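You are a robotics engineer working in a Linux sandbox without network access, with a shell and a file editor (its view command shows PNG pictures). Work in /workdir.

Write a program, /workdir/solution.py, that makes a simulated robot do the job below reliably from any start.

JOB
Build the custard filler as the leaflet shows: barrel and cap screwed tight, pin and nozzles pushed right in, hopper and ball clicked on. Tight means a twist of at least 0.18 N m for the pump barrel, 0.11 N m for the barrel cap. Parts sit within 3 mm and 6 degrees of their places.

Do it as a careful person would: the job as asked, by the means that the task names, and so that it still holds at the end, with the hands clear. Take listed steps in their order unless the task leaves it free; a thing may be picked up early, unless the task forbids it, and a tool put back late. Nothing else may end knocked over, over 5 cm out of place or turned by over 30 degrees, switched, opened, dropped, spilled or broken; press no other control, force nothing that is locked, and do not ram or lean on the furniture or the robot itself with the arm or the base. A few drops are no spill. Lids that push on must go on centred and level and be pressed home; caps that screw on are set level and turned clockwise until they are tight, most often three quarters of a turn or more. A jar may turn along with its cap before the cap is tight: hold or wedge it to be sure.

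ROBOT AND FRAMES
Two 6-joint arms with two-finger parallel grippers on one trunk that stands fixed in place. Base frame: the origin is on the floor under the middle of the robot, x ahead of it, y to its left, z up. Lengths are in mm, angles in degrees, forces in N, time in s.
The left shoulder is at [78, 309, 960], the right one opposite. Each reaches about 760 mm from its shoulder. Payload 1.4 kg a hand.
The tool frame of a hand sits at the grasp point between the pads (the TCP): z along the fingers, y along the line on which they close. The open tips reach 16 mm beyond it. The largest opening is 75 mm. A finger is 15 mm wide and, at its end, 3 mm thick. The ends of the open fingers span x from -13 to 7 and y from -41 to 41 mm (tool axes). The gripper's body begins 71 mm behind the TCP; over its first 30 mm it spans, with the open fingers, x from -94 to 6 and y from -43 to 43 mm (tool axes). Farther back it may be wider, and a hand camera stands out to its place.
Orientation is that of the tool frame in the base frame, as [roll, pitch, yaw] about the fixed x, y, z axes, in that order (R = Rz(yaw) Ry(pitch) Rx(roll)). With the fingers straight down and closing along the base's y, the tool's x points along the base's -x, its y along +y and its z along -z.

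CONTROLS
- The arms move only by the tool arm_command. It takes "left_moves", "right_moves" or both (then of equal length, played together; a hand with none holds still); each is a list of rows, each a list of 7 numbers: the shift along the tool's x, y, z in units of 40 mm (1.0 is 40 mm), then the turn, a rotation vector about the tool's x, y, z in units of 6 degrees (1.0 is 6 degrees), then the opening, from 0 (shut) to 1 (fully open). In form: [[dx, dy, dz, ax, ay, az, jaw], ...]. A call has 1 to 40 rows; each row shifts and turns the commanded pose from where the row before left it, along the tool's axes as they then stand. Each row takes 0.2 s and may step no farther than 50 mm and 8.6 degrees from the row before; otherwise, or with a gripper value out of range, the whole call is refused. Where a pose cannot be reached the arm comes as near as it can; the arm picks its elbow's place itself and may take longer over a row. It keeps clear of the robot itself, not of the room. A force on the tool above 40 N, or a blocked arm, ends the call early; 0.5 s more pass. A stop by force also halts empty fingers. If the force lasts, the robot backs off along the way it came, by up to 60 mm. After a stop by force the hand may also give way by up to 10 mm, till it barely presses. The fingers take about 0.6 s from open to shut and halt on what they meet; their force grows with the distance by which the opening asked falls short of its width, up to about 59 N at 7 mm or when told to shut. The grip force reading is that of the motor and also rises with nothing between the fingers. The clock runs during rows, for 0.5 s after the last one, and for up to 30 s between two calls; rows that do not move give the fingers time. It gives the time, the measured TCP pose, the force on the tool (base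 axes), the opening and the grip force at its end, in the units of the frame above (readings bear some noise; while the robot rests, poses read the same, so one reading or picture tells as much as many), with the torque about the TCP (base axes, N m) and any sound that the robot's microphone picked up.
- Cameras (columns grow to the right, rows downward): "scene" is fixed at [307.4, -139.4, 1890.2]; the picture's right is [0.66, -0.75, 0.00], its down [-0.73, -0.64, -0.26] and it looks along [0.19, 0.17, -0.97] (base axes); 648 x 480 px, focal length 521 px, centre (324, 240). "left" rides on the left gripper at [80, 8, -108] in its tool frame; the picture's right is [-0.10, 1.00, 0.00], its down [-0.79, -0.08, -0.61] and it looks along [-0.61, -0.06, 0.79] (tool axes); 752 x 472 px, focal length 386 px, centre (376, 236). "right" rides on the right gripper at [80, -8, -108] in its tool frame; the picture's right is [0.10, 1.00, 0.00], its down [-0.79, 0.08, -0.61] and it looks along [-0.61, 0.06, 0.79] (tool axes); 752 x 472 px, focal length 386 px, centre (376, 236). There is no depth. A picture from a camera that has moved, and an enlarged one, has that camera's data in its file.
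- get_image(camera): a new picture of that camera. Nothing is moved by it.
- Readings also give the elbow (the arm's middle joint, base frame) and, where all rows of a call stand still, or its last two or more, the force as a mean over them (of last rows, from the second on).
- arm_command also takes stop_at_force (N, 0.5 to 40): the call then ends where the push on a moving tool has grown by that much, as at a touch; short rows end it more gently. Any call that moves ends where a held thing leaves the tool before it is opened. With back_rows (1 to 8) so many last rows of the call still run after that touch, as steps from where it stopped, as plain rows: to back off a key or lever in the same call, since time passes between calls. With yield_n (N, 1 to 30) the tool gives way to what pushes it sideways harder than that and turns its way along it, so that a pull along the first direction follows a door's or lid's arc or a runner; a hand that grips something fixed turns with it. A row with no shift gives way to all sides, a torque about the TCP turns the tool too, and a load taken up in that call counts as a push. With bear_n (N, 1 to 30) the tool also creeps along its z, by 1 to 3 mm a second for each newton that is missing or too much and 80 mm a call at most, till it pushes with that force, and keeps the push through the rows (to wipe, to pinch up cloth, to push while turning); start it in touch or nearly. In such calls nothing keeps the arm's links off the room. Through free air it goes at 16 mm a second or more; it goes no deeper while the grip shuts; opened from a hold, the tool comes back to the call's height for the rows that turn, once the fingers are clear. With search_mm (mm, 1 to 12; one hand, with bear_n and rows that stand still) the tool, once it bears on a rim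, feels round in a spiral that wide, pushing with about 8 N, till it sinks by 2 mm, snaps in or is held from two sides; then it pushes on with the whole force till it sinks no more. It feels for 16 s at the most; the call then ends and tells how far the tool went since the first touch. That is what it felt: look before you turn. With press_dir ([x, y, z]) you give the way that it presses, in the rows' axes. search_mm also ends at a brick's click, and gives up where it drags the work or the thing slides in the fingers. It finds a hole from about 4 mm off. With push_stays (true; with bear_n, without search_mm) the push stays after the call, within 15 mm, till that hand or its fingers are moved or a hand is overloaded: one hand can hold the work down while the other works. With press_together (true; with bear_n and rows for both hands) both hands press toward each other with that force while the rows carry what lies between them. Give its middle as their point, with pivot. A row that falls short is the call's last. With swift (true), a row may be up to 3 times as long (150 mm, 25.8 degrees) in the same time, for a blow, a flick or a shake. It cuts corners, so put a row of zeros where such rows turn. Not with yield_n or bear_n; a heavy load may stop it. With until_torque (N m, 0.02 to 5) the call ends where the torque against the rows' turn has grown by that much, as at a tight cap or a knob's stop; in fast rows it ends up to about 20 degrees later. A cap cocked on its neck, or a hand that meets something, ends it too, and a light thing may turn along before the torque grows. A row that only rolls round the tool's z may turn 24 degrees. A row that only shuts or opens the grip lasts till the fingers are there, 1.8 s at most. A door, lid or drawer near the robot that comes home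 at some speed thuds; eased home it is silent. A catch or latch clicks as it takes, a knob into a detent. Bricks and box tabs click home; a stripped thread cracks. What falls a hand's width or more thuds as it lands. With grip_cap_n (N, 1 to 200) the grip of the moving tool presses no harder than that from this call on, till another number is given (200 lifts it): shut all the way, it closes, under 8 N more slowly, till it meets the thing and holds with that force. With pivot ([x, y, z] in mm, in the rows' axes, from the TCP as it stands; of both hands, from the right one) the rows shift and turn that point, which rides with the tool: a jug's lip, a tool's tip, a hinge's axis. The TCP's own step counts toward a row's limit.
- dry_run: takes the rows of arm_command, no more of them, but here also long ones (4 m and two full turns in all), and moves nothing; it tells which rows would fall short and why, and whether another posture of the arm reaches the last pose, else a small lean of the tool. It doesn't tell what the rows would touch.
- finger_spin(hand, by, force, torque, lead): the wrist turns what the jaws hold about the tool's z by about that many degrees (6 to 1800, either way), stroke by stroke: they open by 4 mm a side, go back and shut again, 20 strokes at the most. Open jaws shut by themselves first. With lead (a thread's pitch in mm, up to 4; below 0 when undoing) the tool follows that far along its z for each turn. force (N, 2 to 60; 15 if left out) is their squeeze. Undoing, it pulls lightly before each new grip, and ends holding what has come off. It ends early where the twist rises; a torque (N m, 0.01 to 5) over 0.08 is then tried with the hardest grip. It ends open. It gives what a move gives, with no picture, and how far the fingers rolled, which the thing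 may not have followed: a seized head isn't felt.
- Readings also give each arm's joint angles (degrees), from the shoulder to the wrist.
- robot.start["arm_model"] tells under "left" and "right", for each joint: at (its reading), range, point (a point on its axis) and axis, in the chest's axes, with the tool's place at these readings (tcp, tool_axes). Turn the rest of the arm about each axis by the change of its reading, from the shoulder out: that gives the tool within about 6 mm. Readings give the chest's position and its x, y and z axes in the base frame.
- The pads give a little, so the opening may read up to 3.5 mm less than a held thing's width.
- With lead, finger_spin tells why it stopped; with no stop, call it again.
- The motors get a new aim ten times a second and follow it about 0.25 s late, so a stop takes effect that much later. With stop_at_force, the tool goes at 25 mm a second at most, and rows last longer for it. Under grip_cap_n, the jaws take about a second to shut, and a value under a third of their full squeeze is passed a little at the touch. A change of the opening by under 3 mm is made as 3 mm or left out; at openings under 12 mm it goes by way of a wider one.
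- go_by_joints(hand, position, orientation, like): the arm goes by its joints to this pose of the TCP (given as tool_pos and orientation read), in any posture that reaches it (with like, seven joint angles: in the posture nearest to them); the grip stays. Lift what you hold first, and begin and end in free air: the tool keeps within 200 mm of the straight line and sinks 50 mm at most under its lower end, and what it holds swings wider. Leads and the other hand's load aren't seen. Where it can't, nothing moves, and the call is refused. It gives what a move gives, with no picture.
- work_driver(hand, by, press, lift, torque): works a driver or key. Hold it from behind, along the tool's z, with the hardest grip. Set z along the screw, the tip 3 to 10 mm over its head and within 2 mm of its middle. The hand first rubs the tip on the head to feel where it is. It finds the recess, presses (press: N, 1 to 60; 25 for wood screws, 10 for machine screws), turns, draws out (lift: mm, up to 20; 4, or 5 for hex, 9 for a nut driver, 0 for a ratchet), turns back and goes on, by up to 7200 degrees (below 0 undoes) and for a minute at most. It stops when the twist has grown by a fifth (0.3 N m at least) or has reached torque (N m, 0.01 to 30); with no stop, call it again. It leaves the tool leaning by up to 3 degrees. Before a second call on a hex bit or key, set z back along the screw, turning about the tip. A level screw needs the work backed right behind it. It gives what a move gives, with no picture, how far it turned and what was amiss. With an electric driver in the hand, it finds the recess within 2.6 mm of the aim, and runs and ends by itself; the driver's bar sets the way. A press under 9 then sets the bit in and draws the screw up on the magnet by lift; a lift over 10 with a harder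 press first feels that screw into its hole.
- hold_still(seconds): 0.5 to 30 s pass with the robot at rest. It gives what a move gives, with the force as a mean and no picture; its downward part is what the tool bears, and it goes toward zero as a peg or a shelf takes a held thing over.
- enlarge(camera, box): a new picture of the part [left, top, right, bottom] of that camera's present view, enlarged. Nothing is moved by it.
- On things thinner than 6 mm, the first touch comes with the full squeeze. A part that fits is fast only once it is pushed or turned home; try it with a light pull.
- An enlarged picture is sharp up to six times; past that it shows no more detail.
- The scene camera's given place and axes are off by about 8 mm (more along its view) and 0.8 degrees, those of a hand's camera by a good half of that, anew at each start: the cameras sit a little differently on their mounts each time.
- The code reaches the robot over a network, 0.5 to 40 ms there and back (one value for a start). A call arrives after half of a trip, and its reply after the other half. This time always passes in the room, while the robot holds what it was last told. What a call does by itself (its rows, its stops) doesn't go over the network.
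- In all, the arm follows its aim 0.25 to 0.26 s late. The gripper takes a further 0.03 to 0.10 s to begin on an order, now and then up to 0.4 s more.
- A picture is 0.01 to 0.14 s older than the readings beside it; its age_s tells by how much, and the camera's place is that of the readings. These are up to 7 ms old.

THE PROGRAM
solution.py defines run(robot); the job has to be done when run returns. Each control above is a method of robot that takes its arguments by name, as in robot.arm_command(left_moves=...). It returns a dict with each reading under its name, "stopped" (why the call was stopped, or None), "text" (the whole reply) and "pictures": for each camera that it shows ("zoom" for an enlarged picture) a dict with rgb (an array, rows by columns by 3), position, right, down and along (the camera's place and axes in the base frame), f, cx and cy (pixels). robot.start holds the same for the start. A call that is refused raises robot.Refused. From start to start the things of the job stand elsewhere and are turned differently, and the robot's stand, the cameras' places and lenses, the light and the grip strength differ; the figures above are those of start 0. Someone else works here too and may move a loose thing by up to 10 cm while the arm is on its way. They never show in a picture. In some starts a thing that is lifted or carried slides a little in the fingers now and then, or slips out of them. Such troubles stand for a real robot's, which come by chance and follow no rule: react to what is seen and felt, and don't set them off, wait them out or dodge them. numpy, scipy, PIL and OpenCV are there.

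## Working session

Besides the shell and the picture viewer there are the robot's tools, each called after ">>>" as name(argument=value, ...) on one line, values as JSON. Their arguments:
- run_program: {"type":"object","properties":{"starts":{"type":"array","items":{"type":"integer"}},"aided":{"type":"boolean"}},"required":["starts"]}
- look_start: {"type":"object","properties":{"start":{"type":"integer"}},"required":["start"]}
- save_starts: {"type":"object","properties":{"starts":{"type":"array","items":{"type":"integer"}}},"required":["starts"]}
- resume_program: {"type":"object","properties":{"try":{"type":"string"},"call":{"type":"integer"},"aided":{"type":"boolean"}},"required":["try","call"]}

Start 0 reads:
time: 0.0
left_tool_pos: [283.5, 435.5, 998.2]
left_orientation: [179.1, 0.2, -179.8]
left_force: [0.2, 0.9, -1.0]
left_ft_torque: [0.01, -0.02, -0.03]
left_finger_gap: 74.9
left_grasp_force: 0.0
left_joint angles: [-26.5, 5.7, 0.0, 94.5, 79.3, 90.7, -26.3]
left_elbow: [101.0, 320.9, 1223.1]
right_tool_pos: [280.0, -181.8, 1000.5]
right_orientation: [179.5, 0.1, -180.0]
right_force: [-0.5, -0.4, -0.6]
right_ft_torque: [0.01, 0.02, 0.0]
right_finger_gap: 74.9
right_grasp_force: 0.0
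right_joint angles: [23.8, 3.5, 0.0, 96.3, 79.9, 89.5, 23.8]
right_elbow: [93.1, -285.0, 1222.9]
chest position: [-0.1, 0.1, 959.9]
chest axes: [[1.0, 0.0, 0.0], [0.0, 1.0, 0.0], [0.0, 0.0, 1.0]]
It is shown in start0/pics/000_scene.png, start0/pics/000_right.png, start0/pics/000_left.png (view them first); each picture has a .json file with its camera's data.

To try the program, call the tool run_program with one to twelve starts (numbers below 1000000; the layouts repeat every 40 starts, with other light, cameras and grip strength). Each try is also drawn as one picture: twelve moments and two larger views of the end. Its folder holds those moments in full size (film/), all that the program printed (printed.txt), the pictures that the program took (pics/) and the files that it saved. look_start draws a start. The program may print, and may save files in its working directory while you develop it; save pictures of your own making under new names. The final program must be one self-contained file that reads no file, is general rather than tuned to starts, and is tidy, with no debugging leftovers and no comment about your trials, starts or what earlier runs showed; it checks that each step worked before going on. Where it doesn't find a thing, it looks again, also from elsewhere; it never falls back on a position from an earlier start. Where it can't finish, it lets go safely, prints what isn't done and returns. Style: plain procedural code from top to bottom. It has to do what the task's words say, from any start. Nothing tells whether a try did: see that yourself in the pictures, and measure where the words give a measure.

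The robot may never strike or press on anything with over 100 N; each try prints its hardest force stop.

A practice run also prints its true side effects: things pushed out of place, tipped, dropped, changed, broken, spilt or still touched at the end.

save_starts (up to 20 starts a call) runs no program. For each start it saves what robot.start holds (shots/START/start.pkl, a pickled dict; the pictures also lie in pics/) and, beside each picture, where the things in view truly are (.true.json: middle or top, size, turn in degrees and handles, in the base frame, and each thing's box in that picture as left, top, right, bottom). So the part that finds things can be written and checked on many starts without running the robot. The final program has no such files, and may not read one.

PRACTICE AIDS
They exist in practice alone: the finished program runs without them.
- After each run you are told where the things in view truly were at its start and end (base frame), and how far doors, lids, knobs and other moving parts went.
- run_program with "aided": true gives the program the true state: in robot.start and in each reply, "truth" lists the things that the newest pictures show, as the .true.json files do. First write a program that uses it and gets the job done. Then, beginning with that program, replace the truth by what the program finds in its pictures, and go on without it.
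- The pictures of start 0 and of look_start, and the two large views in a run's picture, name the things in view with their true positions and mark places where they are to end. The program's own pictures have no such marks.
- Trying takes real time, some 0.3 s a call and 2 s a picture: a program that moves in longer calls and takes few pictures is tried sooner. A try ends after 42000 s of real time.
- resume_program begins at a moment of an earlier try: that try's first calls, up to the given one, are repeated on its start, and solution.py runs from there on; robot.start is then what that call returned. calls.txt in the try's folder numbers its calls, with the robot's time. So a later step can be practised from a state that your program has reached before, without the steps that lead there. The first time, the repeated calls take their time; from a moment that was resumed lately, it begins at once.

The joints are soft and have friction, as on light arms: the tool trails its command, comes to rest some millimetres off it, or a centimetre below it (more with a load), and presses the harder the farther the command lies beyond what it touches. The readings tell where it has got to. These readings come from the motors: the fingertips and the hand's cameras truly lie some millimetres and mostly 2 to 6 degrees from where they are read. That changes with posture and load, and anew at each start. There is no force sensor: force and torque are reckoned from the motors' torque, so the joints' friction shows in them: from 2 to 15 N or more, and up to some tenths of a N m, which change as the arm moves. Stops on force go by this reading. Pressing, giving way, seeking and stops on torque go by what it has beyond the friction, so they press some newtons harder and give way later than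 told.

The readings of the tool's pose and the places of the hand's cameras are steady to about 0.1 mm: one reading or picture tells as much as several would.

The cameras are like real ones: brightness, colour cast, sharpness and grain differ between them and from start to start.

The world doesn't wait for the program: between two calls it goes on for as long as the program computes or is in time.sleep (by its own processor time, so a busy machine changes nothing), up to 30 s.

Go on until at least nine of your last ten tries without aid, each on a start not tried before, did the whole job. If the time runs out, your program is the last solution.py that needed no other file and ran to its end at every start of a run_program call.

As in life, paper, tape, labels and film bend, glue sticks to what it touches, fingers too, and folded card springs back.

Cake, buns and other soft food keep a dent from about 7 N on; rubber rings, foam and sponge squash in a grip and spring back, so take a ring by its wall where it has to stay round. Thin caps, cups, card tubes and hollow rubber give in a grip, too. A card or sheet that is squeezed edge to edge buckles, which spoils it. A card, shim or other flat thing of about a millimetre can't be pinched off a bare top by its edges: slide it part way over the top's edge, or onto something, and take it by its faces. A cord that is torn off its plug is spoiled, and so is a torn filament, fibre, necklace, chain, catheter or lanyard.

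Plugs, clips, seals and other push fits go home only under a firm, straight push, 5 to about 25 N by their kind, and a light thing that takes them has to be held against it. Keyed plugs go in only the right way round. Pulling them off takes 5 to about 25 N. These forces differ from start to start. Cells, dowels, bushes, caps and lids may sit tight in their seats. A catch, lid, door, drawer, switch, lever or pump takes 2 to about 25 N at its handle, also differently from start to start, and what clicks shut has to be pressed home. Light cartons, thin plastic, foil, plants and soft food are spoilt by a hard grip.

```bash
cd /workdir; ls -laR . | head -50; cat start0/pics/*.json; nproc; free -g; python3 -c "import cv2, scipy, numpy; print(cv2.__version__, scipy.__version__, numpy.__version__)"; python3 --version
```

```text
.:
total 16
drwxr-xr-x  4 agent agent 4096 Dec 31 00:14 .
drwxr-xr-x 22 root  root  4096 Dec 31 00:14 ..
drwxr-xr-x  2 agent agent 4096 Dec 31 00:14 pics
drwxr-xr-x  3 agent agent 4096 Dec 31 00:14 start0

./pics:
total 8
drwxr-xr-x 2 agent agent 4096 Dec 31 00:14 .
drwxr-xr-x 4 agent agent 4096 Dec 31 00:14 ..

./start0:
total 12
drwxr-xr-x 3 agent agent 4096 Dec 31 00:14 .
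drwxr-xr-x 4 agent agent 4096 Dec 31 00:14 ..
drwxr-xr-x 2 agent agent 4096 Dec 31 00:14 pics

./start0/pics:
total 1440
drwxr-xr-x 2 agent agent   4096 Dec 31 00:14 .
drwxr-xr-x 3 agent agent   4096 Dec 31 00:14 ..
-rw-r--r-- 1 agent agent    195 Jan  1  1970 000_left.json
-rw-r--r-- 1 agent agent 435762 Jan  1  1970 000_left.png
-rw-r--r-- 1 agent agent    197 Jan  1  1970 000_right.json
-rw-r--r-- 1 agent agent 518527 Jan  1  1970 000_right.png
-rw-r--r-- 1 agent agent    197 Jan  1  1970 000_scene.json
-rw-r--r-- 1 agent agent 495534 Jan  1  1970 000_scene.png
{"position": [203.0, 442.4, 1105.9], "right": [0.0938, 0.9955, 0.0158], "down": [0.7868, -0.0838, 0.6114], "along": [0.61, -0.0449, -0.7912], "f": 386.2, "cx": 376.0, "cy": 236.0, "age_s": 0.092}{"position": [200.9, -190.1, 1108.6], "right": [-0.0976, 0.9952, 0.0103], "down": [0.7871, 0.0708, 0.6128], "along": [0.6091, 0.0679, -0.7901], "f": 386.2, "cx": 376.0, "cy": 236.0, "age_s": 0.088}{"position": [307.4, -139.4, 1890.2], "right": [0.6607, -0.7507, 0.0], "down": [-0.7256, -0.6386, -0.2562], "along": [0.1923, 0.1693, -0.9666], "f": 520.9, "cx": 324.0, "cy": 240.0, "age_s": 0.097}2
               total        used        free      shared  buff/cache   available
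Mem:               3           0           3           0           0           3
Swap:              0           0           0
4.12.0 1.16.1 2.3.5
Python 3.13.15
```

View /workdir/start0/pics/000_scene.png

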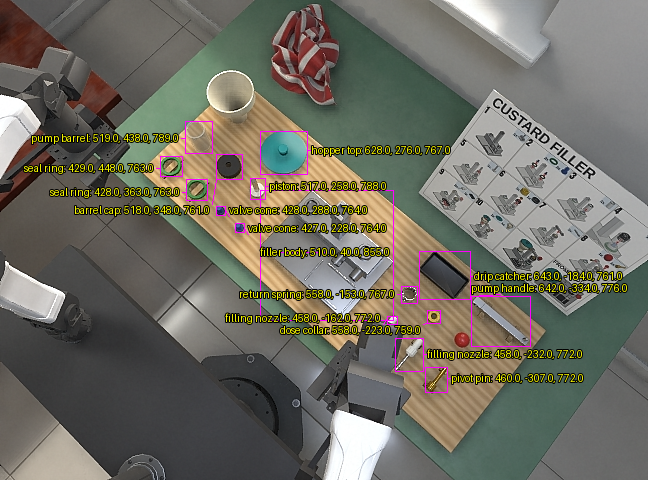

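View /workdir/start0/pics/000_right.png

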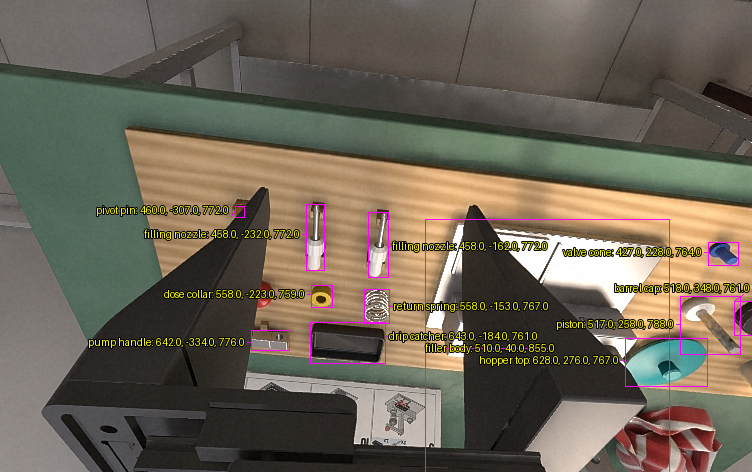

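View /workdir/start0/pics/000_left.png

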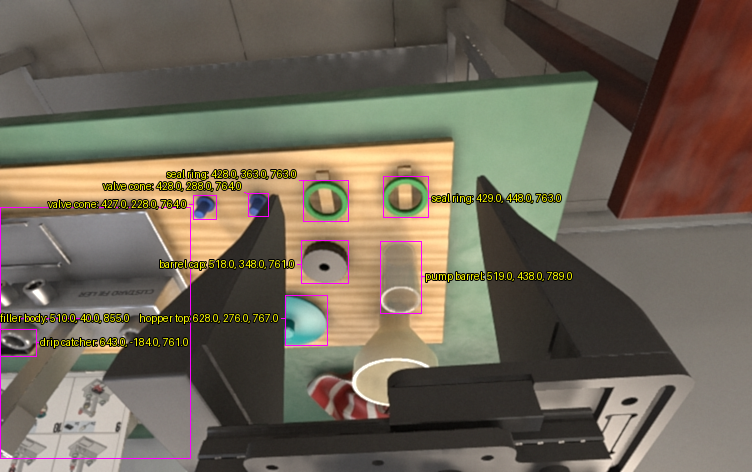

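```bash
cd /workdir; cat > solution.py <<'EOF'
import numpy as np, cv2, pickle
def run(robot):
    s = robot.start
    print({k:(v if k not in('pictures',) else list(v.keys())) for k,v in s.items()})
    boxes = [[410,80,648,320],[470,90,580,172],[440,125,550,207],[420,160,530,242],[520,140,630,222],[480,175,590,257],[470,215,580,297],[540,180,648,262],[530,235,640,317],
      [250,180,400,320],[140,60,320,240],[380,240,550,410]]
    for b in boxes:
        r = robot.enlarge(camera="scene", box=b)
        print(r['text'], r['pictures']['zoom']['rgb'].shape, {k:v for k,v in r['pictures']['zoom'].items() if k!='rgb'})
EOF
```

```text
(no output)
```

>>> run_program(starts=[0], aided=true)

```text
start 0: the program ran to its end; ended at 0 s after 12 calls; force stops 0; side effects: none; picture: runs/001_start0/film.png
truly, at the start (base frame, mm): filler body middle [510.0, 40.0, 855.0], turned -91.0 degrees; valve cone middle [428.0, 288.0, 764.0], turned -91.0 degrees; seal ring middle [429.0, 448.0, 763.0], turned -91.0 degrees; valve cone middle [427.0, 228.0, 764.0], turned -91.0 degrees; seal ring middle [428.0, 363.0, 763.0], turned -91.0 degrees; return spring middle [558.0, -153.0, 767.0], turned -91.0 degrees; piston middle [517.0, 258.0, 788.0], turned -91.0 degrees; dose collar middle [558.0, -223.0, 759.0], turned -91.0 degrees; pump handle middle [642.0, -334.0, 776.0], turned -91.0 degrees; pivot pin middle [460.0, -307.0, 772.0], turned -91.0 degrees; drip catcher middle [643.0, -184.0, 761.0], turned -91.0 degrees; filling nozzle middle [458.0, -162.0, 772.0], turned -91.0 degrees; filling nozzle middle [458.0, -232.0, 772.0], turned -91.0 degrees; hopper top middle [628.0, 276.0, 767.0], turned -91.0 degrees; pump barrel middle [519.0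, 438.0, 789.0], turned -91.0 degrees; barrel cap middle [518.0, 348.0, 761.0], turned -91.0 degrees
truly, at the end (base frame, mm): filler body middle [510.0, 40.0, 855.0], turned -91.0 degrees; valve cone middle [428.0, 288.0, 764.0], turned -91.0 degrees; seal ring middle [429.0, 448.0, 763.0], turned -91.0 degrees; valve cone middle [427.0, 228.0, 764.0], turned -91.0 degrees; seal ring middle [428.0, 363.0, 763.0], turned -91.0 degrees; return spring middle [558.0, -153.0, 767.0], turned -91.0 degrees; piston middle [517.0, 258.0, 788.0], turned -91.0 degrees; dose collar middle [558.0, -223.0, 759.0], turned -91.0 degrees; pump handle middle [642.0, -334.0, 776.0], turned -91.0 degrees; pivot pin middle [460.0, -307.0, 772.0], turned -91.0 degrees; drip catcher middle [643.0, -184.0, 761.0], turned -91.0 degrees; filling nozzle middle [458.0, -162.0, 772.0], turned -91.0 degrees; filling nozzle middle [458.0, -232.0, 772.0], turned -91.0 degrees; hopper top middle [628.0, 276.0, 767.0], turned -91.0 degrees; pump barrel middle [519.0, 438.0, 789.0], turned -91.0 degrees; barrel cap middle [518.0, 348.0, 761.0], turned -91.0 degrees
array([-0.7256, -0.6386, -0.2562]), 'along': array([ 0.1923,  0.1693, -0.9666]), 'f': 3049.3, 'cx': -559.9, 'cy': 468.3, 'age_s': 0.114}
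5.85 times; it has an f, cx and cy of its own (480, 648, 3) {'position': array([ 307.4, -139.4, 1890.2]), 'right': array([ 0.6607, -0.7507,  0.    ]), 'down': array([-0.7256, -0.6386, -0.2562]), 'along': array([ 0.1923,  0.1693, -0.9666]), 'f': 3049.3, 'cx': -1145.3, 'cy': 585.4, 'age_s': 0.11}
5.85 times; it has an f, cx and cy of its own (480, 648, 3) {'position': array([ 307.4, -139.4, 1890.2]), 'right': array([ 0.6607, -0.7507,  0.    ]), 'down': array([-0.7256, -0.6386, -0.2562]), 'along': array([ 0.1923,  0.1693, -0.9666]), 'f': 3049.3, 'cx': -911.1, 'cy': 380.5, 'age_s': 0.107}
5.85 times; it has an f, cx and cy of its own (480, 648, 3) {'position': array([ 307.4, -139.4, 1890.2]), 'right': array([ 0.6607, -0.7507,  0.    ]), 'down': array([-0.7256, -0.6386, -0.2562]), 'along': array([ 0.1923,  0.1693, -0.9666]), 'f': 3049.3, 'cx': -852.6, 'cy': 146.3, 'age_s': 0.113}
5.85 times; it has an f, cx and cy of its own (480, 648, 3) {'position': array([ 307.4, -139.4, 1890.2]), 'right': array([ 0.6607, -0.7507,  0.    ]), 'down': array([-0.7256, -0.6386, -0.2562]), 'along': array([ 0.1923,  0.1693, -0.9666]), 'f': 3049.3, 'cx': -1248.6, 'cy': 351.2, 'age_s': 0.11}
5.85 times; it has an f, cx and cy of its own (480, 648, 3) {'position': array([ 307.4, -139.4, 1890.2]), 'right': array([ 0.6607, -0.7507,  0.    ]), 'down': array([-0.7256, -0.6386, -0.2562]), 'along': array([ 0.1923,  0.1693, -0.9666]), 'f': 3049.3, 'cx': -1203.8, 'cy': 29.3, 'age_s': 0.117}
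3.43 times; it has an f, cx and cy of its own (480, 648, 3) {'position': array([ 307.4, -139.4, 1890.2]), 'right': array([ 0.6607, -0.7507,  0.    ]), 'down': array([-0.7256, -0.6386, -0.2562]), 'along': array([ 0.1923,  0.1693, -0.9666]), 'f': 1786.0, 'cx': 320.6, 'cy': 205.7, 'age_s': 0.103}
2.67 times; it has an f, cx and cy of its own (480, 648, 3) {'position': array([ 307.4, -139.4, 1890.2]), 'right': array([ 0.6607, -0.7507,  0.    ]), 'down': array([-0.7256, -0.6386, -0.2562]), 'along': array([ 0.1923,  0.1693, -0.9666]), 'f': 1389.1, 'cx': 574.7, 'cy': 480.0, 'age_s': 0.11}
2.82 times; it has an f, cx and cy of its own (480, 648, 3) {'position': array([ 307.4, -139.4, 1890.2]), 'right': array([ 0.6607, -0.7507,  0.    ]), 'down': array([-0.7256, -0.6386, -0.2562]), 'along': array([ 0.1923,  0.1693, -0.9666]), 'f': 1470.8, 'cx': -74.1, 'cy': -0.0, 'age_s': 0.116}
```

>>> save_starts(starts=[0,1,2,3,4,5,6,7,8,9,10,11,12,13,14,15,16,17,18,19])

```text
shots/0: start.pkl, pics/000_scene.true.json, pics/000_right.true.json, pics/000_left.true.json
shots/1: start.pkl, pics/000_scene.true.json, pics/000_right.true.json, pics/000_left.true.json
shots/2: start.pkl, pics/000_scene.true.json, pics/000_right.true.json, pics/000_left.true.json
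shots/3: start.pkl, pics/000_scene.true.json, pics/000_right.true.json, pics/000_left.true.json
shots/4: start.pkl, pics/000_scene.true.json, pics/000_right.true.json, pics/000_left.true.json
shots/5: start.pkl, pics/000_scene.true.json, pics/000_right.true.json, pics/000_left.true.json
shots/6: start.pkl, pics/000_scene.true.json, pics/000_right.true.json, pics/000_left.true.json
shots/7: start.pkl, pics/000_scene.true.json, pics/000_right.true.json, pics/000_left.true.json
shots/8: start.pkl, pics/000_scene.true.json, pics/000_right.true.json, pics/000_left.true.json
shots/9: start.pkl, pics/000_scene.true.json, pics/000_right.true.json, pics/000_left.true.json
shots/10: start.pkl, pics/000_scene.true.json, pics/000_right.true.json, pics/000_left.true.json
shots/11: start.pkl, pics/000_scene.true.json, pics/000_right.true.json, pics/000_left.true.json
shots/12: start.pkl, pics/000_scene.true.json, pics/000_right.true.json, pics/000_left.true.json
shots/13: start.pkl, pics/000_scene.true.json, pics/000_right.true.json, pics/000_left.true.json
shots/14: start.pkl, pics/000_scene.true.json, pics/000_right.true.json, pics/000_left.true.json
shots/15: start.pkl, pics/000_scene.true.json, pics/000_right.true.json, pics/000_left.true.json
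shots/16: start.pkl, pics/000_scene.true.json, pics/000_right.true.json, pics/000_left.true.json
shots/17: start.pkl, pics/000_scene.true.json, pics/000_right.true.json, pics/000_left.true.json
shots/18: start.pkl, pics/000_scene.true.json, pics/000_right.true.json, pics/000_left.true.json
shots/19: start.pkl, pics/000_scene.true.json, pics/000_right.true.json, pics/000_left.true.json
```

```bash
cd /workdir; ls -R runs/001_start0 | head -80; head -c 9000 runs/001_start0/printed.txt; echo; cat shots/0/pics/000_scene.true.json
```

```text
runs/001_start0:
calls.txt
film
film.png
pics
printed.txt
solution.py

runs/001_start0/film:
00_0s.png
01_0s.png
02_0s.png
03_0s.png
04_0s.png
05_0s.png
06_0s.png
07_0s.png
08_0s.png
09_0s.png
10_0s.png
11_0s.png

runs/001_start0/pics:
000_left.json
000_left.png
000_right.json
000_right.png
000_scene.json
000_scene.png
001_zoom.json
001_zoom.png
002_zoom.json
002_zoom.png
003_zoom.json
003_zoom.png
004_zoom.json
004_zoom.png
005_zoom.json
005_zoom.png
006_zoom.json
006_zoom.png
007_zoom.json
007_zoom.png
008_zoom.json
008_zoom.png
009_zoom.json
009_zoom.png
010_zoom.json
010_zoom.png
011_zoom.json
011_zoom.png
012_zoom.json
012_zoom.png
{'stopped': None, 'text': 'time: 0.0\nleft_tool_pos: [283.5, 435.5, 998.2]\nleft_orientation: [179.1, 0.2, -179.8]\nleft_force: [0.2, 0.9, -1.0]\nleft_ft_torque: [0.01, -0.02, -0.03]\nleft_finger_gap: 74.9\nleft_grasp_force: 0.0\nleft_joint angles: [-26.5, 5.7, 0.0, 94.5, 79.3, 90.7, -26.3]\nleft_elbow: [101.0, 320.9, 1223.1]\nright_tool_pos: [280.0, -181.8, 1000.5]\nright_orientation: [179.5, 0.1, -180.0]\nright_force: [-0.5, -0.4, -0.6]\nright_ft_torque: [0.01, 0.02, 0.0]\nright_finger_gap: 74.9\nright_grasp_force: 0.0\nright_joint angles: [23.8, 3.5, 0.0, 96.3, 79.9, 89.5, 23.8]\nright_elbow: [93.1,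 -285.0, 1222.9]\nchest position: [-0.1, 0.1, 959.9]\nchest axes: [[1.0, 0.0, 0.0], [0.0, 1.0, 0.0], [0.0, 0.0, 1.0]]', 'time': 0.0, 'left_tool_pos': [283.5, 435.5, 998.2], 'left_orientation': [179.1, 0.2, -179.8], 'left_force': [0.2, 0.9, -1.0], 'left_ft_torque': [0.01, -0.02, -0.03], 'left_finger_gap': 74.9, 'left_grasp_force': 0.0, 'left_joint angles': [-26.5, 5.7, 0.0, 94.5, 79.3, 90.7, -26.3], 'left_elbow': [101.0, 320.9, 1223.1], 'right_tool_pos': [280.0, -181.8, 1000.5], 'right_orientation': [179.5, 0.1, -180.0], 'right_force': [-0.5, -0.4, -0.6], 'right_ft_torque': [0.01, 0.02, 0.0], 'right_finger_gap': 74.9, 'right_grasp_force': 0.0, 'right_joint angles': [23.8, 3.5, 0.0, 96.3, 79.9, 89.5, 23.8], 'right_elbow': [93.1, -285.0, 1222.9], 'chest position': [-0.1, 0.1, 959.9], 'chest axes': [[1.0, 0.0, 0.0], [0.0, 1.0, 0.0], [0.0, 0.0, 1.0]], 'truth': [{'name': 'filler body', 'centre': [510.0, 40.0, 855.0], 'size': [245.0, 170.0, 206.0], 'yaw': -91.0, 'tilt': 0, 'foot_top_z': [752.0, 958.0]}, {'name': 'valve cone', 'centre': [428.0, 288.0, 764.0], 'size': [20.0, 20.0, 25.0], 'yaw': -91.0, 'tilt': 0, 'foot_top_z': [752.0, 777.0]}, {'name': 'seal ring', 'centre': [429.0, 448.0, 763.0], 'size': [48.0, 48.0, 8.0], 'yaw': -91.0, 'tilt': 0, 'foot_top_z': [759.0, 767.0]}, {'name': 'valve cone', 'centre': [427.0, 228.0, 764.0], 'size': [20.0, 20.0, 25.0], 'yaw': -91.0, 'tilt': 0, 'foot_top_z': [752.0, 777.0]}, {'name': 'seal ring', 'centre': [428.0, 363.0, 763.0], 'size': [48.0, 48.0, 8.0], 'yaw': -91.0, 'tilt': 0, 'foot_top_z': [759.0, 767.0]}, {'name': 'return spring', 'centre': [558.0, -153.0, 767.0], 'size': [32.0, 32.0, 30.0], 'yaw': -91.0, 'tilt': 0, 'foot_top_z': [752.0, 782.0]}, {'name': 'piston', 'centre': [517.0, 258.0, 788.0], 'size': [34.0, 34.0, 73.0], 'yaw': -91.0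, 'tilt': 0, 'foot_top_z': [752.0, 825.0]}, {'name': 'dose collar', 'centre': [558.0, -223.0, 759.0], 'size': [26.0, 26.0, 14.0], 'yaw': -91.0, 'tilt': 0, 'foot_top_z': [752.0, 766.0]}, {'name': 'pump handle', 'centre': [642.0, -334.0, 776.0], 'size': [139.0, 16.0, 32.0], 'yaw': -91.0, 'tilt': 0, 'foot_top_z': [760.0, 792.0]}, {'name': 'pivot pin', 'centre': [460.0, -307.0, 772.0], 'size': [18.0, 18.0, 58.0], 'yaw': -91.0, 'tilt': 90, 'foot_top_z': [763.0, 781.0]}, {'name': 'drip catcher', 'centre': [643.0, -184.0, 761.0], 'size': [100.0, 56.0, 18.0], 'yaw': -91.0, 'tilt': 0, 'foot_top_z': [752.0, 770.0]}, {'name': 'filling nozzle', 'centre': [458.0, -162.0, 772.0], 'size': [20.0, 20.0, 84.0], 'yaw': -91.0, 'tilt': 90, 'foot_top_z': [762.0, 782.0]}, {'name': 'filling nozzle', 'centre': [458.0, -232.0, 772.0], 'size': [20.0, 20.0, 84.0], 'yaw': -91.0, 'tilt': 90, 'foot_top_z': [762.0, 782.0]}, {'name': 'hopper top', 'centre': [628.0, 276.0, 767.0], 'size': [108.0, 108.0, 30.0], 'yaw': -91.0, 'tilt': 0, 'foot_top_z': [752.0, 782.0]}, {'name': 'pump barrel', 'centre': [519.0, 438.0, 789.0], 'size': [44.0, 44.0, 75.0], 'yaw': -91.0, 'tilt': 0, 'foot_top_z': [752.0, 827.0]}, {'name': 'barrel cap', 'centre': [518.0, 348.0, 761.0], 'size': [56.0, 56.0, 18.0], 'yaw': -91.0, 'tilt': 0, 'foot_top_z': [752.0, 770.0]}], 'pictures': ['scene', 'right', 'left'], 'arm_model': {'left': {'at': [-26.52, 5.68, 0.0, 94.46, 79.33, 90.7, -26.31], 'range': [[-148.0, 173.0], [-88.0, 118.0], [0.0, 0.0], [2.0, 175.0], [-88.0, 88.0], [2.0, 178.0], [-118.0, 118.0]], 'point': [[60.0, 300.0, -40.9], [77.9, 308.9, 0.0], [77.9, 308.9, 0.0], [101.3, 320.6, 262.7], [326.6, 433.0, 278.6], [362.5, 450.9, 205.0], [327.3, 433.8, 169.3]], 'axis': [[0.0, 0.0, -1.0], [-0.4464, 0.8948, 0.0], [0.0, 0.0, 0.0], [-0.4464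, 0.8948, 0.0], [-0.4464, 0.8948, 0.0], [0.8948, 0.4464, 0.0093], [-0.0029, -0.0151, 0.9999]], 'slides': [False, False, False, False, False, False, False], 'tcp': [283.6, 435.6, 38.2], 'tool_axes': [[-1.0, -0.0037, -0.0029], [-0.0037, 0.9999, 0.015], [0.0029, 0.0151, -0.9999]]}, 'right': {'at': [23.85, 3.54, 0.0, 96.27, 79.86, 89.55, 23.83], 'range': [[-148.0, 173.0], [-88.0, 118.0], [0.0, 0.0], [2.0, 175.0], [-88.0, 88.0], [2.0, 178.0], [-118.0, 118.0]], 'point': [[60.0, -300.0, -40.9], [78.3, -291.9, 0.0], [78.3, -291.9, 0.0], [93.2, -285.3, 263.5], [323.3, -183.6, 280.9], [359.9, -167.5, 207.1], [323.8, -183.1, 171.6]], 'axis': [[0.0, 0.0, 1.0], [-0.4043, 0.9146, 0.0], [0.0, 0.0, 0.0], [-0.4043, 0.9146, 0.0], [-0.4043, 0.9146, 0.0], [-0.9146, -0.4043, -0.0057], [0.002, 0.0095, -1.0]], 'slides': [False, False, False, False, False, False, False], 'tcp': [280.1, -181.9, 40.5], 'tool_axes': [[-1.0, -0.0002, -0.002], [-0.0002, 1.0, 0.0095], [0.002, 0.0095, -1.0]]}}}
2.00 times; it has an f, cx and cy of its own (480, 648, 3) {'position': array([ 307.4, -139.4, 1890.2]), 'right': array([ 0.6607, -0.7507,  0.    ]), 'down': array([-0.7256, -0.6386, -0.2562]), 'along': array([ 0.1923,  0.1693, -0.9666]), 'f': 1041.8, 'cx': 0.0, 'cy': 320.0, 'age_s': 0.114}
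5.85 times; it has an f, cx and cy of its own (480, 648, 3) {'position': array([ 307.4, -139.4, 1890.2]), 'right': array([ 0.6607, -0.7507,  0.    ]), 'down': array([-0.7256, -0.6386, -0.2562]), 'along': array([ 0.1923,  0.1693, -0.9666]), 'f': 3049.3, 'cx': -852.6, 'cy': 878.0, 'age_s': 0.11}
5.85 times; it has an f, cx and cy of its own (480, 648, 3) {'position': array([ 307.4, -139.4, 1890.2]), 'right': array([ 0.6607, -0.7507,  0.    ]), 'down': array([-0.7256, -0.6386, -0.2562]), 'along': array([ 0.1923,  0.1693, -0.9666]), 'f': 3049.3, 'cx': -677.0, 'cy': 673.2, 'age_s': 0.117}
5.85 times; it has an f, cx and cy of its own (480, 648, 3) {'position': array([ 307.4, -139.4, 1890.2]), 'right': array([ 0.6607, -0.7507,  0.    ]), 'down': array([-0.7256, -0.6386, -0.2562]), 'along': array([ 0.1923,  0.1693, -0.9666]), 'f': 3049.3, 'cx': -559.9, 'cy': 468.3, 'age_s': 0.114}
5.85 times; it has an f, cx and cy of its own (480, 648, 3) {'position': array([ 307.4, -139.4, 1890.2]), 'right': array([ 0.6607, -0.7507,  0.    ]), 'down': array([-0.7256, -0.6386, -0.2562]), 'along': array([ 0.1923,  0.1693, -0.9666]), 'f': 3049.3, 'cx': -1145.3, 'cy': 585.4, 'age_s': 0.11}
5.85 times; it has an f, cx and cy of its own (480, 648, 3) {'position': array([ 307.4, -139.4, 1890.2]), 'right': array([ 0.6607, -0.7507,  0.    ]), 'down': array([-0.7256, -0.6386, -0.2562]), 'along': array([ 0.1923,  0.1693, -0.9666]), 'f': 3049.3, 'cx': -911.1, 'cy': 380.5, 'age_s': 0.107}
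5.85 times; it has an f, cx and cy of its own (480, 648, 3) {'position': array([ 307.4, -139.4, 1890.2]), 'right': array([ 0.6607, -0.7507,  0.    ]), 'down': array([-0.7256, -0.6386, -0.2562]), 'along': array([ 0.1923,  0.1693, -0.9666]), 'f': 3049.3, 'cx': -852.6, 'cy': 146.3, 'age_s': 0.113}
5.85 times; it has an f, cx and cy of its own (480, 648, 3) {'position': array([ 307.4, -139.4, 1890.2]), 'right': array([ 0.6607, -0.7507,  0.    ]), 'down': array([-0.7256, -0.6386, -0.2562]), 'along': array([ 0.1923,  0.1693, -0.9666]), 'f': 3049.3, 'cx': -1248.6, 'cy': 351.2, 'age_s': 0.11}
5.85 times; it has an f, cx and cy of its own (480, 648, 3) {'position': array([ 307.4, -139.4, 1890.2]), 'right': array([ 0.6607, -0.7507,  0.    ]), 'down': array([-0.7256, -0.6386, -0.2562]), 'along': array([ 0.1923,  0.1693, -0.9666]), 'f': 3049.3, 'cx': -1203.8, 'cy': 29.3, 'age_s': 0.117}
3.43 times; it has an f, cx and cy of its own (480, 648, 3) {'position': array([ 307.4, -139.4, 1890.2]), 'right': array([ 0.6607, -0.7507,  0.    ]), 'down': array([-0.7256, -0.6386, -0.2562]), 'along': array([ 0.1923,  0.1693, -0.9666]), 'f': 1786.0, 'cx': 320.6, 'cy': 205.7, 'age_s': 0.103}
2.67 times; it has an f, cx and cy of its own (480, 648, 3) {'position': array([ 307.4, -139.4, 1890.2]), 'right': array([ 0.6607, -0.7507,  0.    ]), 'down': array([-0.7256, -0.6386, -0.2562]), 'along': array([ 0.1923,  0.1693, -0.9666]), 'f': 1389.1, 'cx': 574.7, 'cy': 480.0, 'age_s': 0.11}
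2.82 times; it has an f, cx and cy of its own (480, 648, 3) {'position': array([ 307.4, -139.4, 1890.2]), 'right': array([ 0.6607, -0.7507,  0.    ]), 'down': array([-0.7256, -0.6386, -0.2562]), 'along': array([ 0.1923,  0.1693, -0.9666]), 'f': 1470.8, 'cx': -74.1, 'cy': -0.0, 'age_s': 0.116}

{"time_s": 0.0, "things": [{"name": "filler body", "centre": [510.0, 40.0, 855.0], "size": [245.0, 170.0, 206.0], "yaw": -91.0, "tilt": 0, "foot_top_z": [752.0, 958.0], "box": [260, 190, 393, 320]}, {"name": "valve cone", "centre": [428.0, 288.0, 764.0], "size": [20.0, 20.0, 25.0], "yaw": -91.0, "tilt": 0, "foot_top_z": [752.0, 777.0], "box": [216, 206, 225, 215]}, {"name": "seal ring", "centre": [429.0, 448.0, 763.0], "size": [48.0, 48.0, 8.0], "yaw": -91.0, "tilt": 0, "foot_top_z": [759.0, 767.0], "box": [160, 156, 182, 176]}, {"name": "valve cone", "centre": [427.0, 228.0, 764.0], "size": [20.0, 20.0, 25.0], "yaw": -91.0, "tilt": 0, "foot_top_z": [752.0, 777.0], "box": [235, 223, 244, 232]}, {"name": "seal ring", "centre": [428.0, 363.0, 763.0], "size": [48.0, 48.0, 8.0], "yaw": -91.0, "tilt": 0, "foot_top_z": [759.0, 767.0], "box": [186, 179, 207, 200]}, {"name": "return spring", "centre": [558.0, -153.0, 767.0], "size": [32.0, 32.0, 30.0], "yaw": -91.0, "tilt": 0, "foot_top_z": [752.0, 782.0], "box": [401, 286, 417, 303]}, {"name": "piston", "centre": [517.0, 258.0, 788.0], "size": [34.0, 34.0, 73.0], "yaw": -91.0, "tilt": 0, "foot_top_z": [752.0, 825.0], "box": [250, 178, 265, 199]}, {"name": "dose collar", "centre": [558.0, -223.0, 759.0], "size": [26.0, 26.0, 14.0], "yaw": -91.0, "tilt": 0, "foot_top_z": [752.0, 766.0], "box": [427, 310, 440, 323]}, {"name": "pump handle", "centre": [642.0, -334.0, 776.0], "size": [139.0, 16.0, 32.0], "yaw": -91.0, "tilt": 0, "foot_top_z":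 [760.0, 792.0], "box": [471, 296, 530, 346]}, {"name": "pivot pin", "centre": [460.0, -307.0, 772.0], "size": [18.0, 18.0, 58.0], "yaw": -91.0, "tilt": 90, "foot_top_z": [763.0, 781.0], "box": [425, 367, 447, 392]}, {"name": "drip catcher", "centre": [643.0, -184.0, 761.0], "size": [100.0, 56.0, 18.0], "yaw": -91.0, "tilt": 0, "foot_top_z": [752.0, 770.0], "box": [419, 251, 470, 299]}, {"name": "filling nozzle", "centre": [458.0, -162.0, 772.0], "size": [20.0, 20.0, 84.0], "yaw": -91.0, "tilt": 90, "foot_top_z": [762.0, 782.0], "box": [387, 316, 397, 324]}, {"name": "filling nozzle", "centre": [458.0, -232.0, 772.0], "size": [20.0, 20.0, 84.0], "yaw": -91.0, "tilt": 90, "foot_top_z": [762.0, 782.0], "box": [395, 338, 423, 371]}, {"name": "hopper top", "centre": [628.0, 276.0, 767.0], "size": [108.0, 108.0, 30.0], "yaw": -91.0, "tilt": 0, "foot_top_z": [752.0, 782.0], "box": [260, 131, 307, 174]}, {"name": "pump barrel", "centre": [519.0, 438.0, 789.0], "size": [44.0, 44.0, 75.0], "yaw": -91.0, "tilt": 0, "foot_top_z": [752.0, 827.0], "box": [185, 121, 212, 153]}, {"name": "barrel cap", "centre": [518.0, 348.0, 761.0], "size": [56.0, 56.0, 18.0], "yaw": -91.0, "tilt": 0, "foot_top_z": [752.0, 770.0], "box": [216, 154, 242, 179]}]}
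```

View /workdir/runs/001_start0/pics/001_zoom.png

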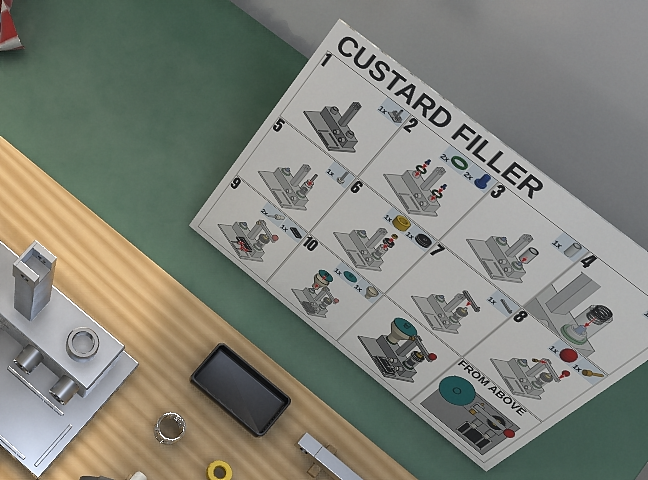

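View /workdir/runs/001_start0/film.png

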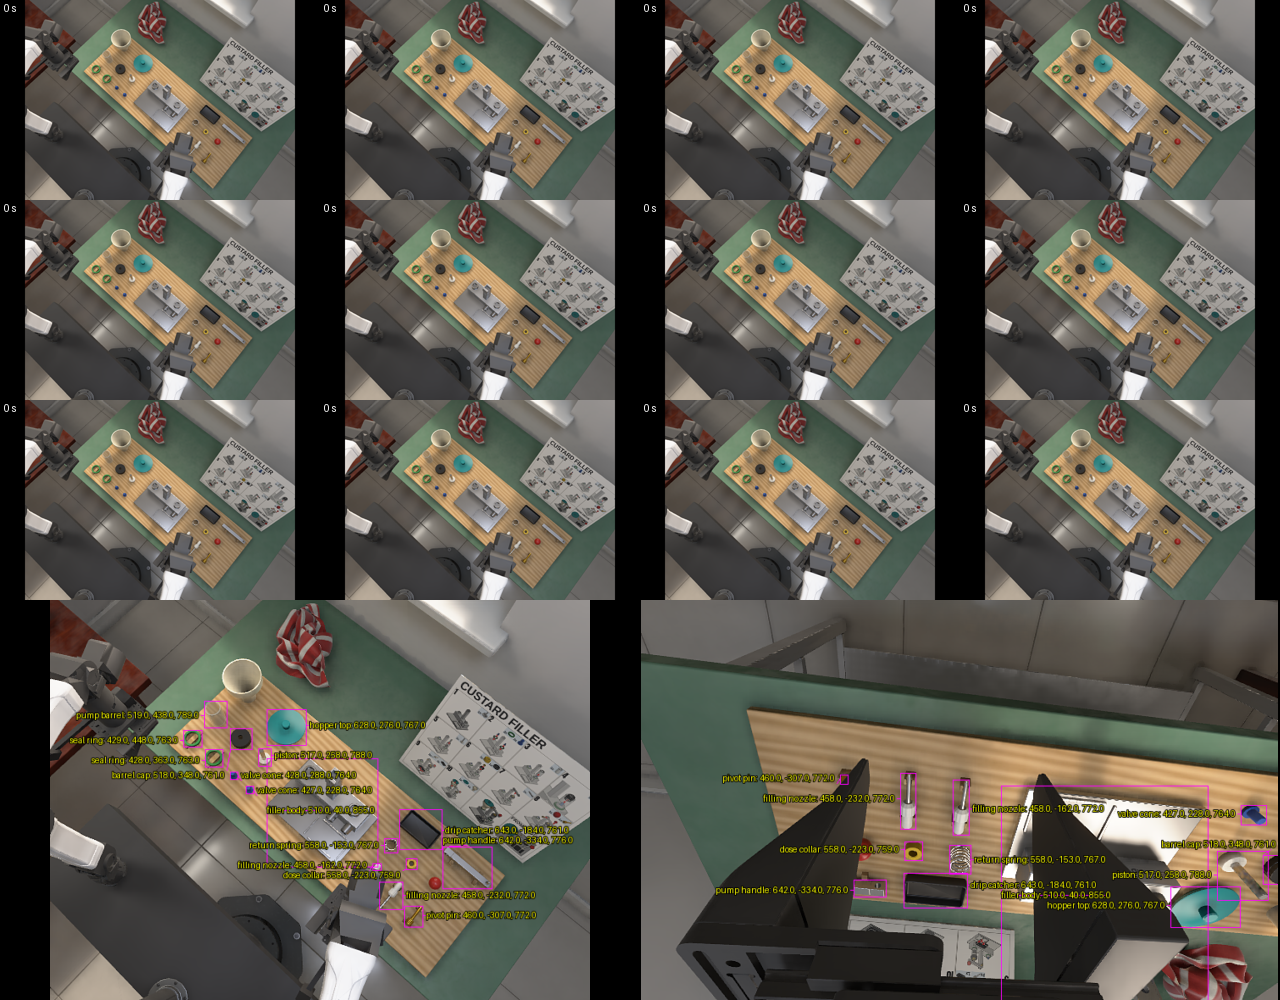

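View /workdir/runs/001_start0/pics/010_zoom.png

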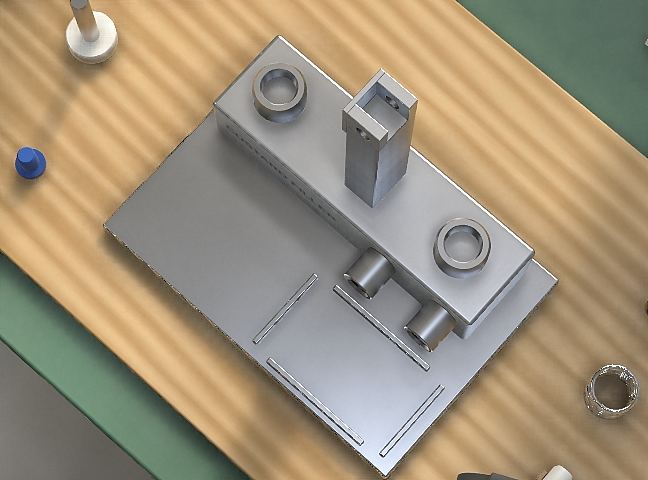

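View /workdir/runs/001_start0/pics/011_zoom.png

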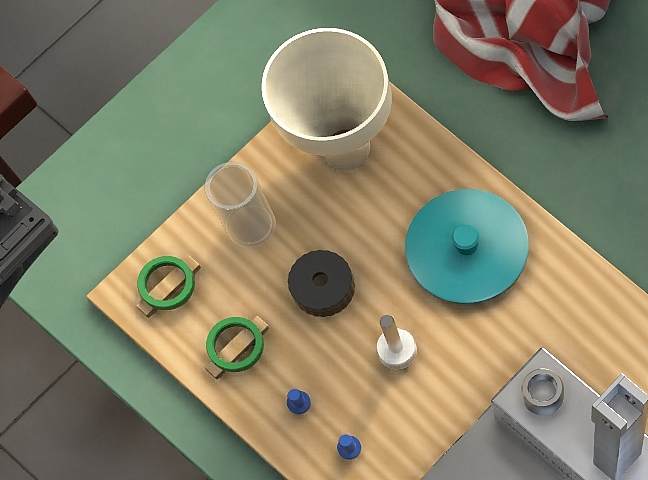

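View /workdir/runs/001_start0/pics/012_zoom.png

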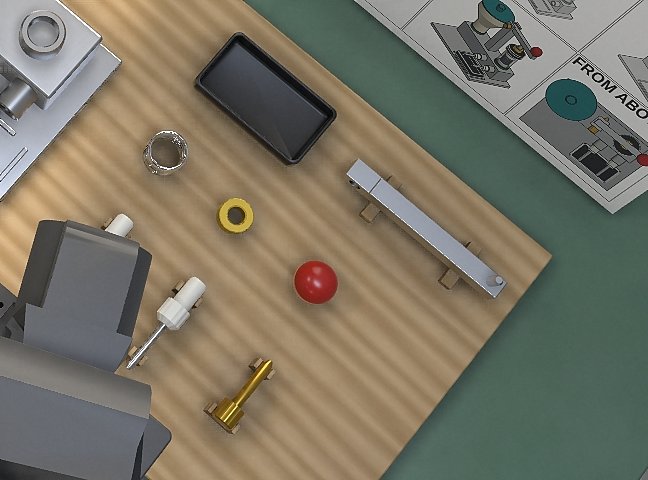

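```bash
cd /workdir; mkdir -p dev view; cat > dev/leaf.py <<'EOF'
import numpy as np, cv2, json
def load(p):
    c=json.load(open(p+'.json')); c={k:np.array(v) if isinstance(v,list) else v for k,v in c.items()}
    c['img']=cv2.imread(p+'.png'); return c
z1=load('runs/001_start0/pics/001_zoom')
# leaflet corners in zoom 1
def toscene(c,uv): return (np.array(uv,float)-[c['cx'],c['cy']])/c['f']
TL=(338,19); BL=(189,227); BR=(487,470)
def ray(c,uv):
    n=toscene(c,uv); return c['right']*n[0]+c['down']*n[1]+c['along']
def hit(c,uv,z):
    r=ray(c,uv); return c['position']+r*(z-c['position'][2])/r[2]
for p in (TL,BL,BR): print(hit(z1,p,740))
# guess homography from 4 points
TR=(700,300)
src=np.float32([toscene(z1,p) for p in [TL,(648,262),BR,BL]])
import itertools
# plane: bottom edge on the table, tilted
bl=hit(z1,BL,742); br=hit(z1,BR,742); ex=(br-bl)/np.linalg.norm(br-bl); W=np.linalg.norm(br-bl)
best=None
for z in range(742,1100,2):
    tl=hit(z1,TL,z); e=abs((tl-bl)@ex)
    if best is None or e<best[0]: best=(e,z,tl)
print(best,W)
tl=best[2]; ey=bl-tl; H=np.linalg.norm(ey); ey/=H; print(H)
S=4.5
xs,ys=np.meshgrid(np.arange(int(W*S))/S,np.arange(int(H*S))/S)
P=tl+xs[...,None]*ex+ys[...,None]*ey
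out=np.zeros(P.shape,np.uint8)
for i in range(1,10):
    c=load('runs/001_start0/pics/%03d_zoom'%i)
    d=P-c['position']; w=d@c['along']
    u=(d@c['right'])/w*c['f']+c['cx']; v=(d@c['down'])/w*c['f']+c['cy']
    m=(u>1)&(u<646)&(v>1)&(v<478)
    im=cv2.remap(c['img'],u.astype('f4'),v.astype('f4'),cv2.INTER_CUBIC)
    out[m]=im[m]
cv2.imwrite('view/leaf.png',out); print(out.shape)
EOF
python3 dev/leaf.py
```

```text
[1101.57957561    2.6714841   740.        ]
[766.80185299 -29.56665148 740.        ]
[ 762.07298975 -452.96529677  740.        ]
(np.float64(0.04255525748798949), 1016, array([ 911.00962007,  -31.41974317, 1016.        ])) 422.6887890212042
310.0091500973688
(1395, 1902, 3)
```

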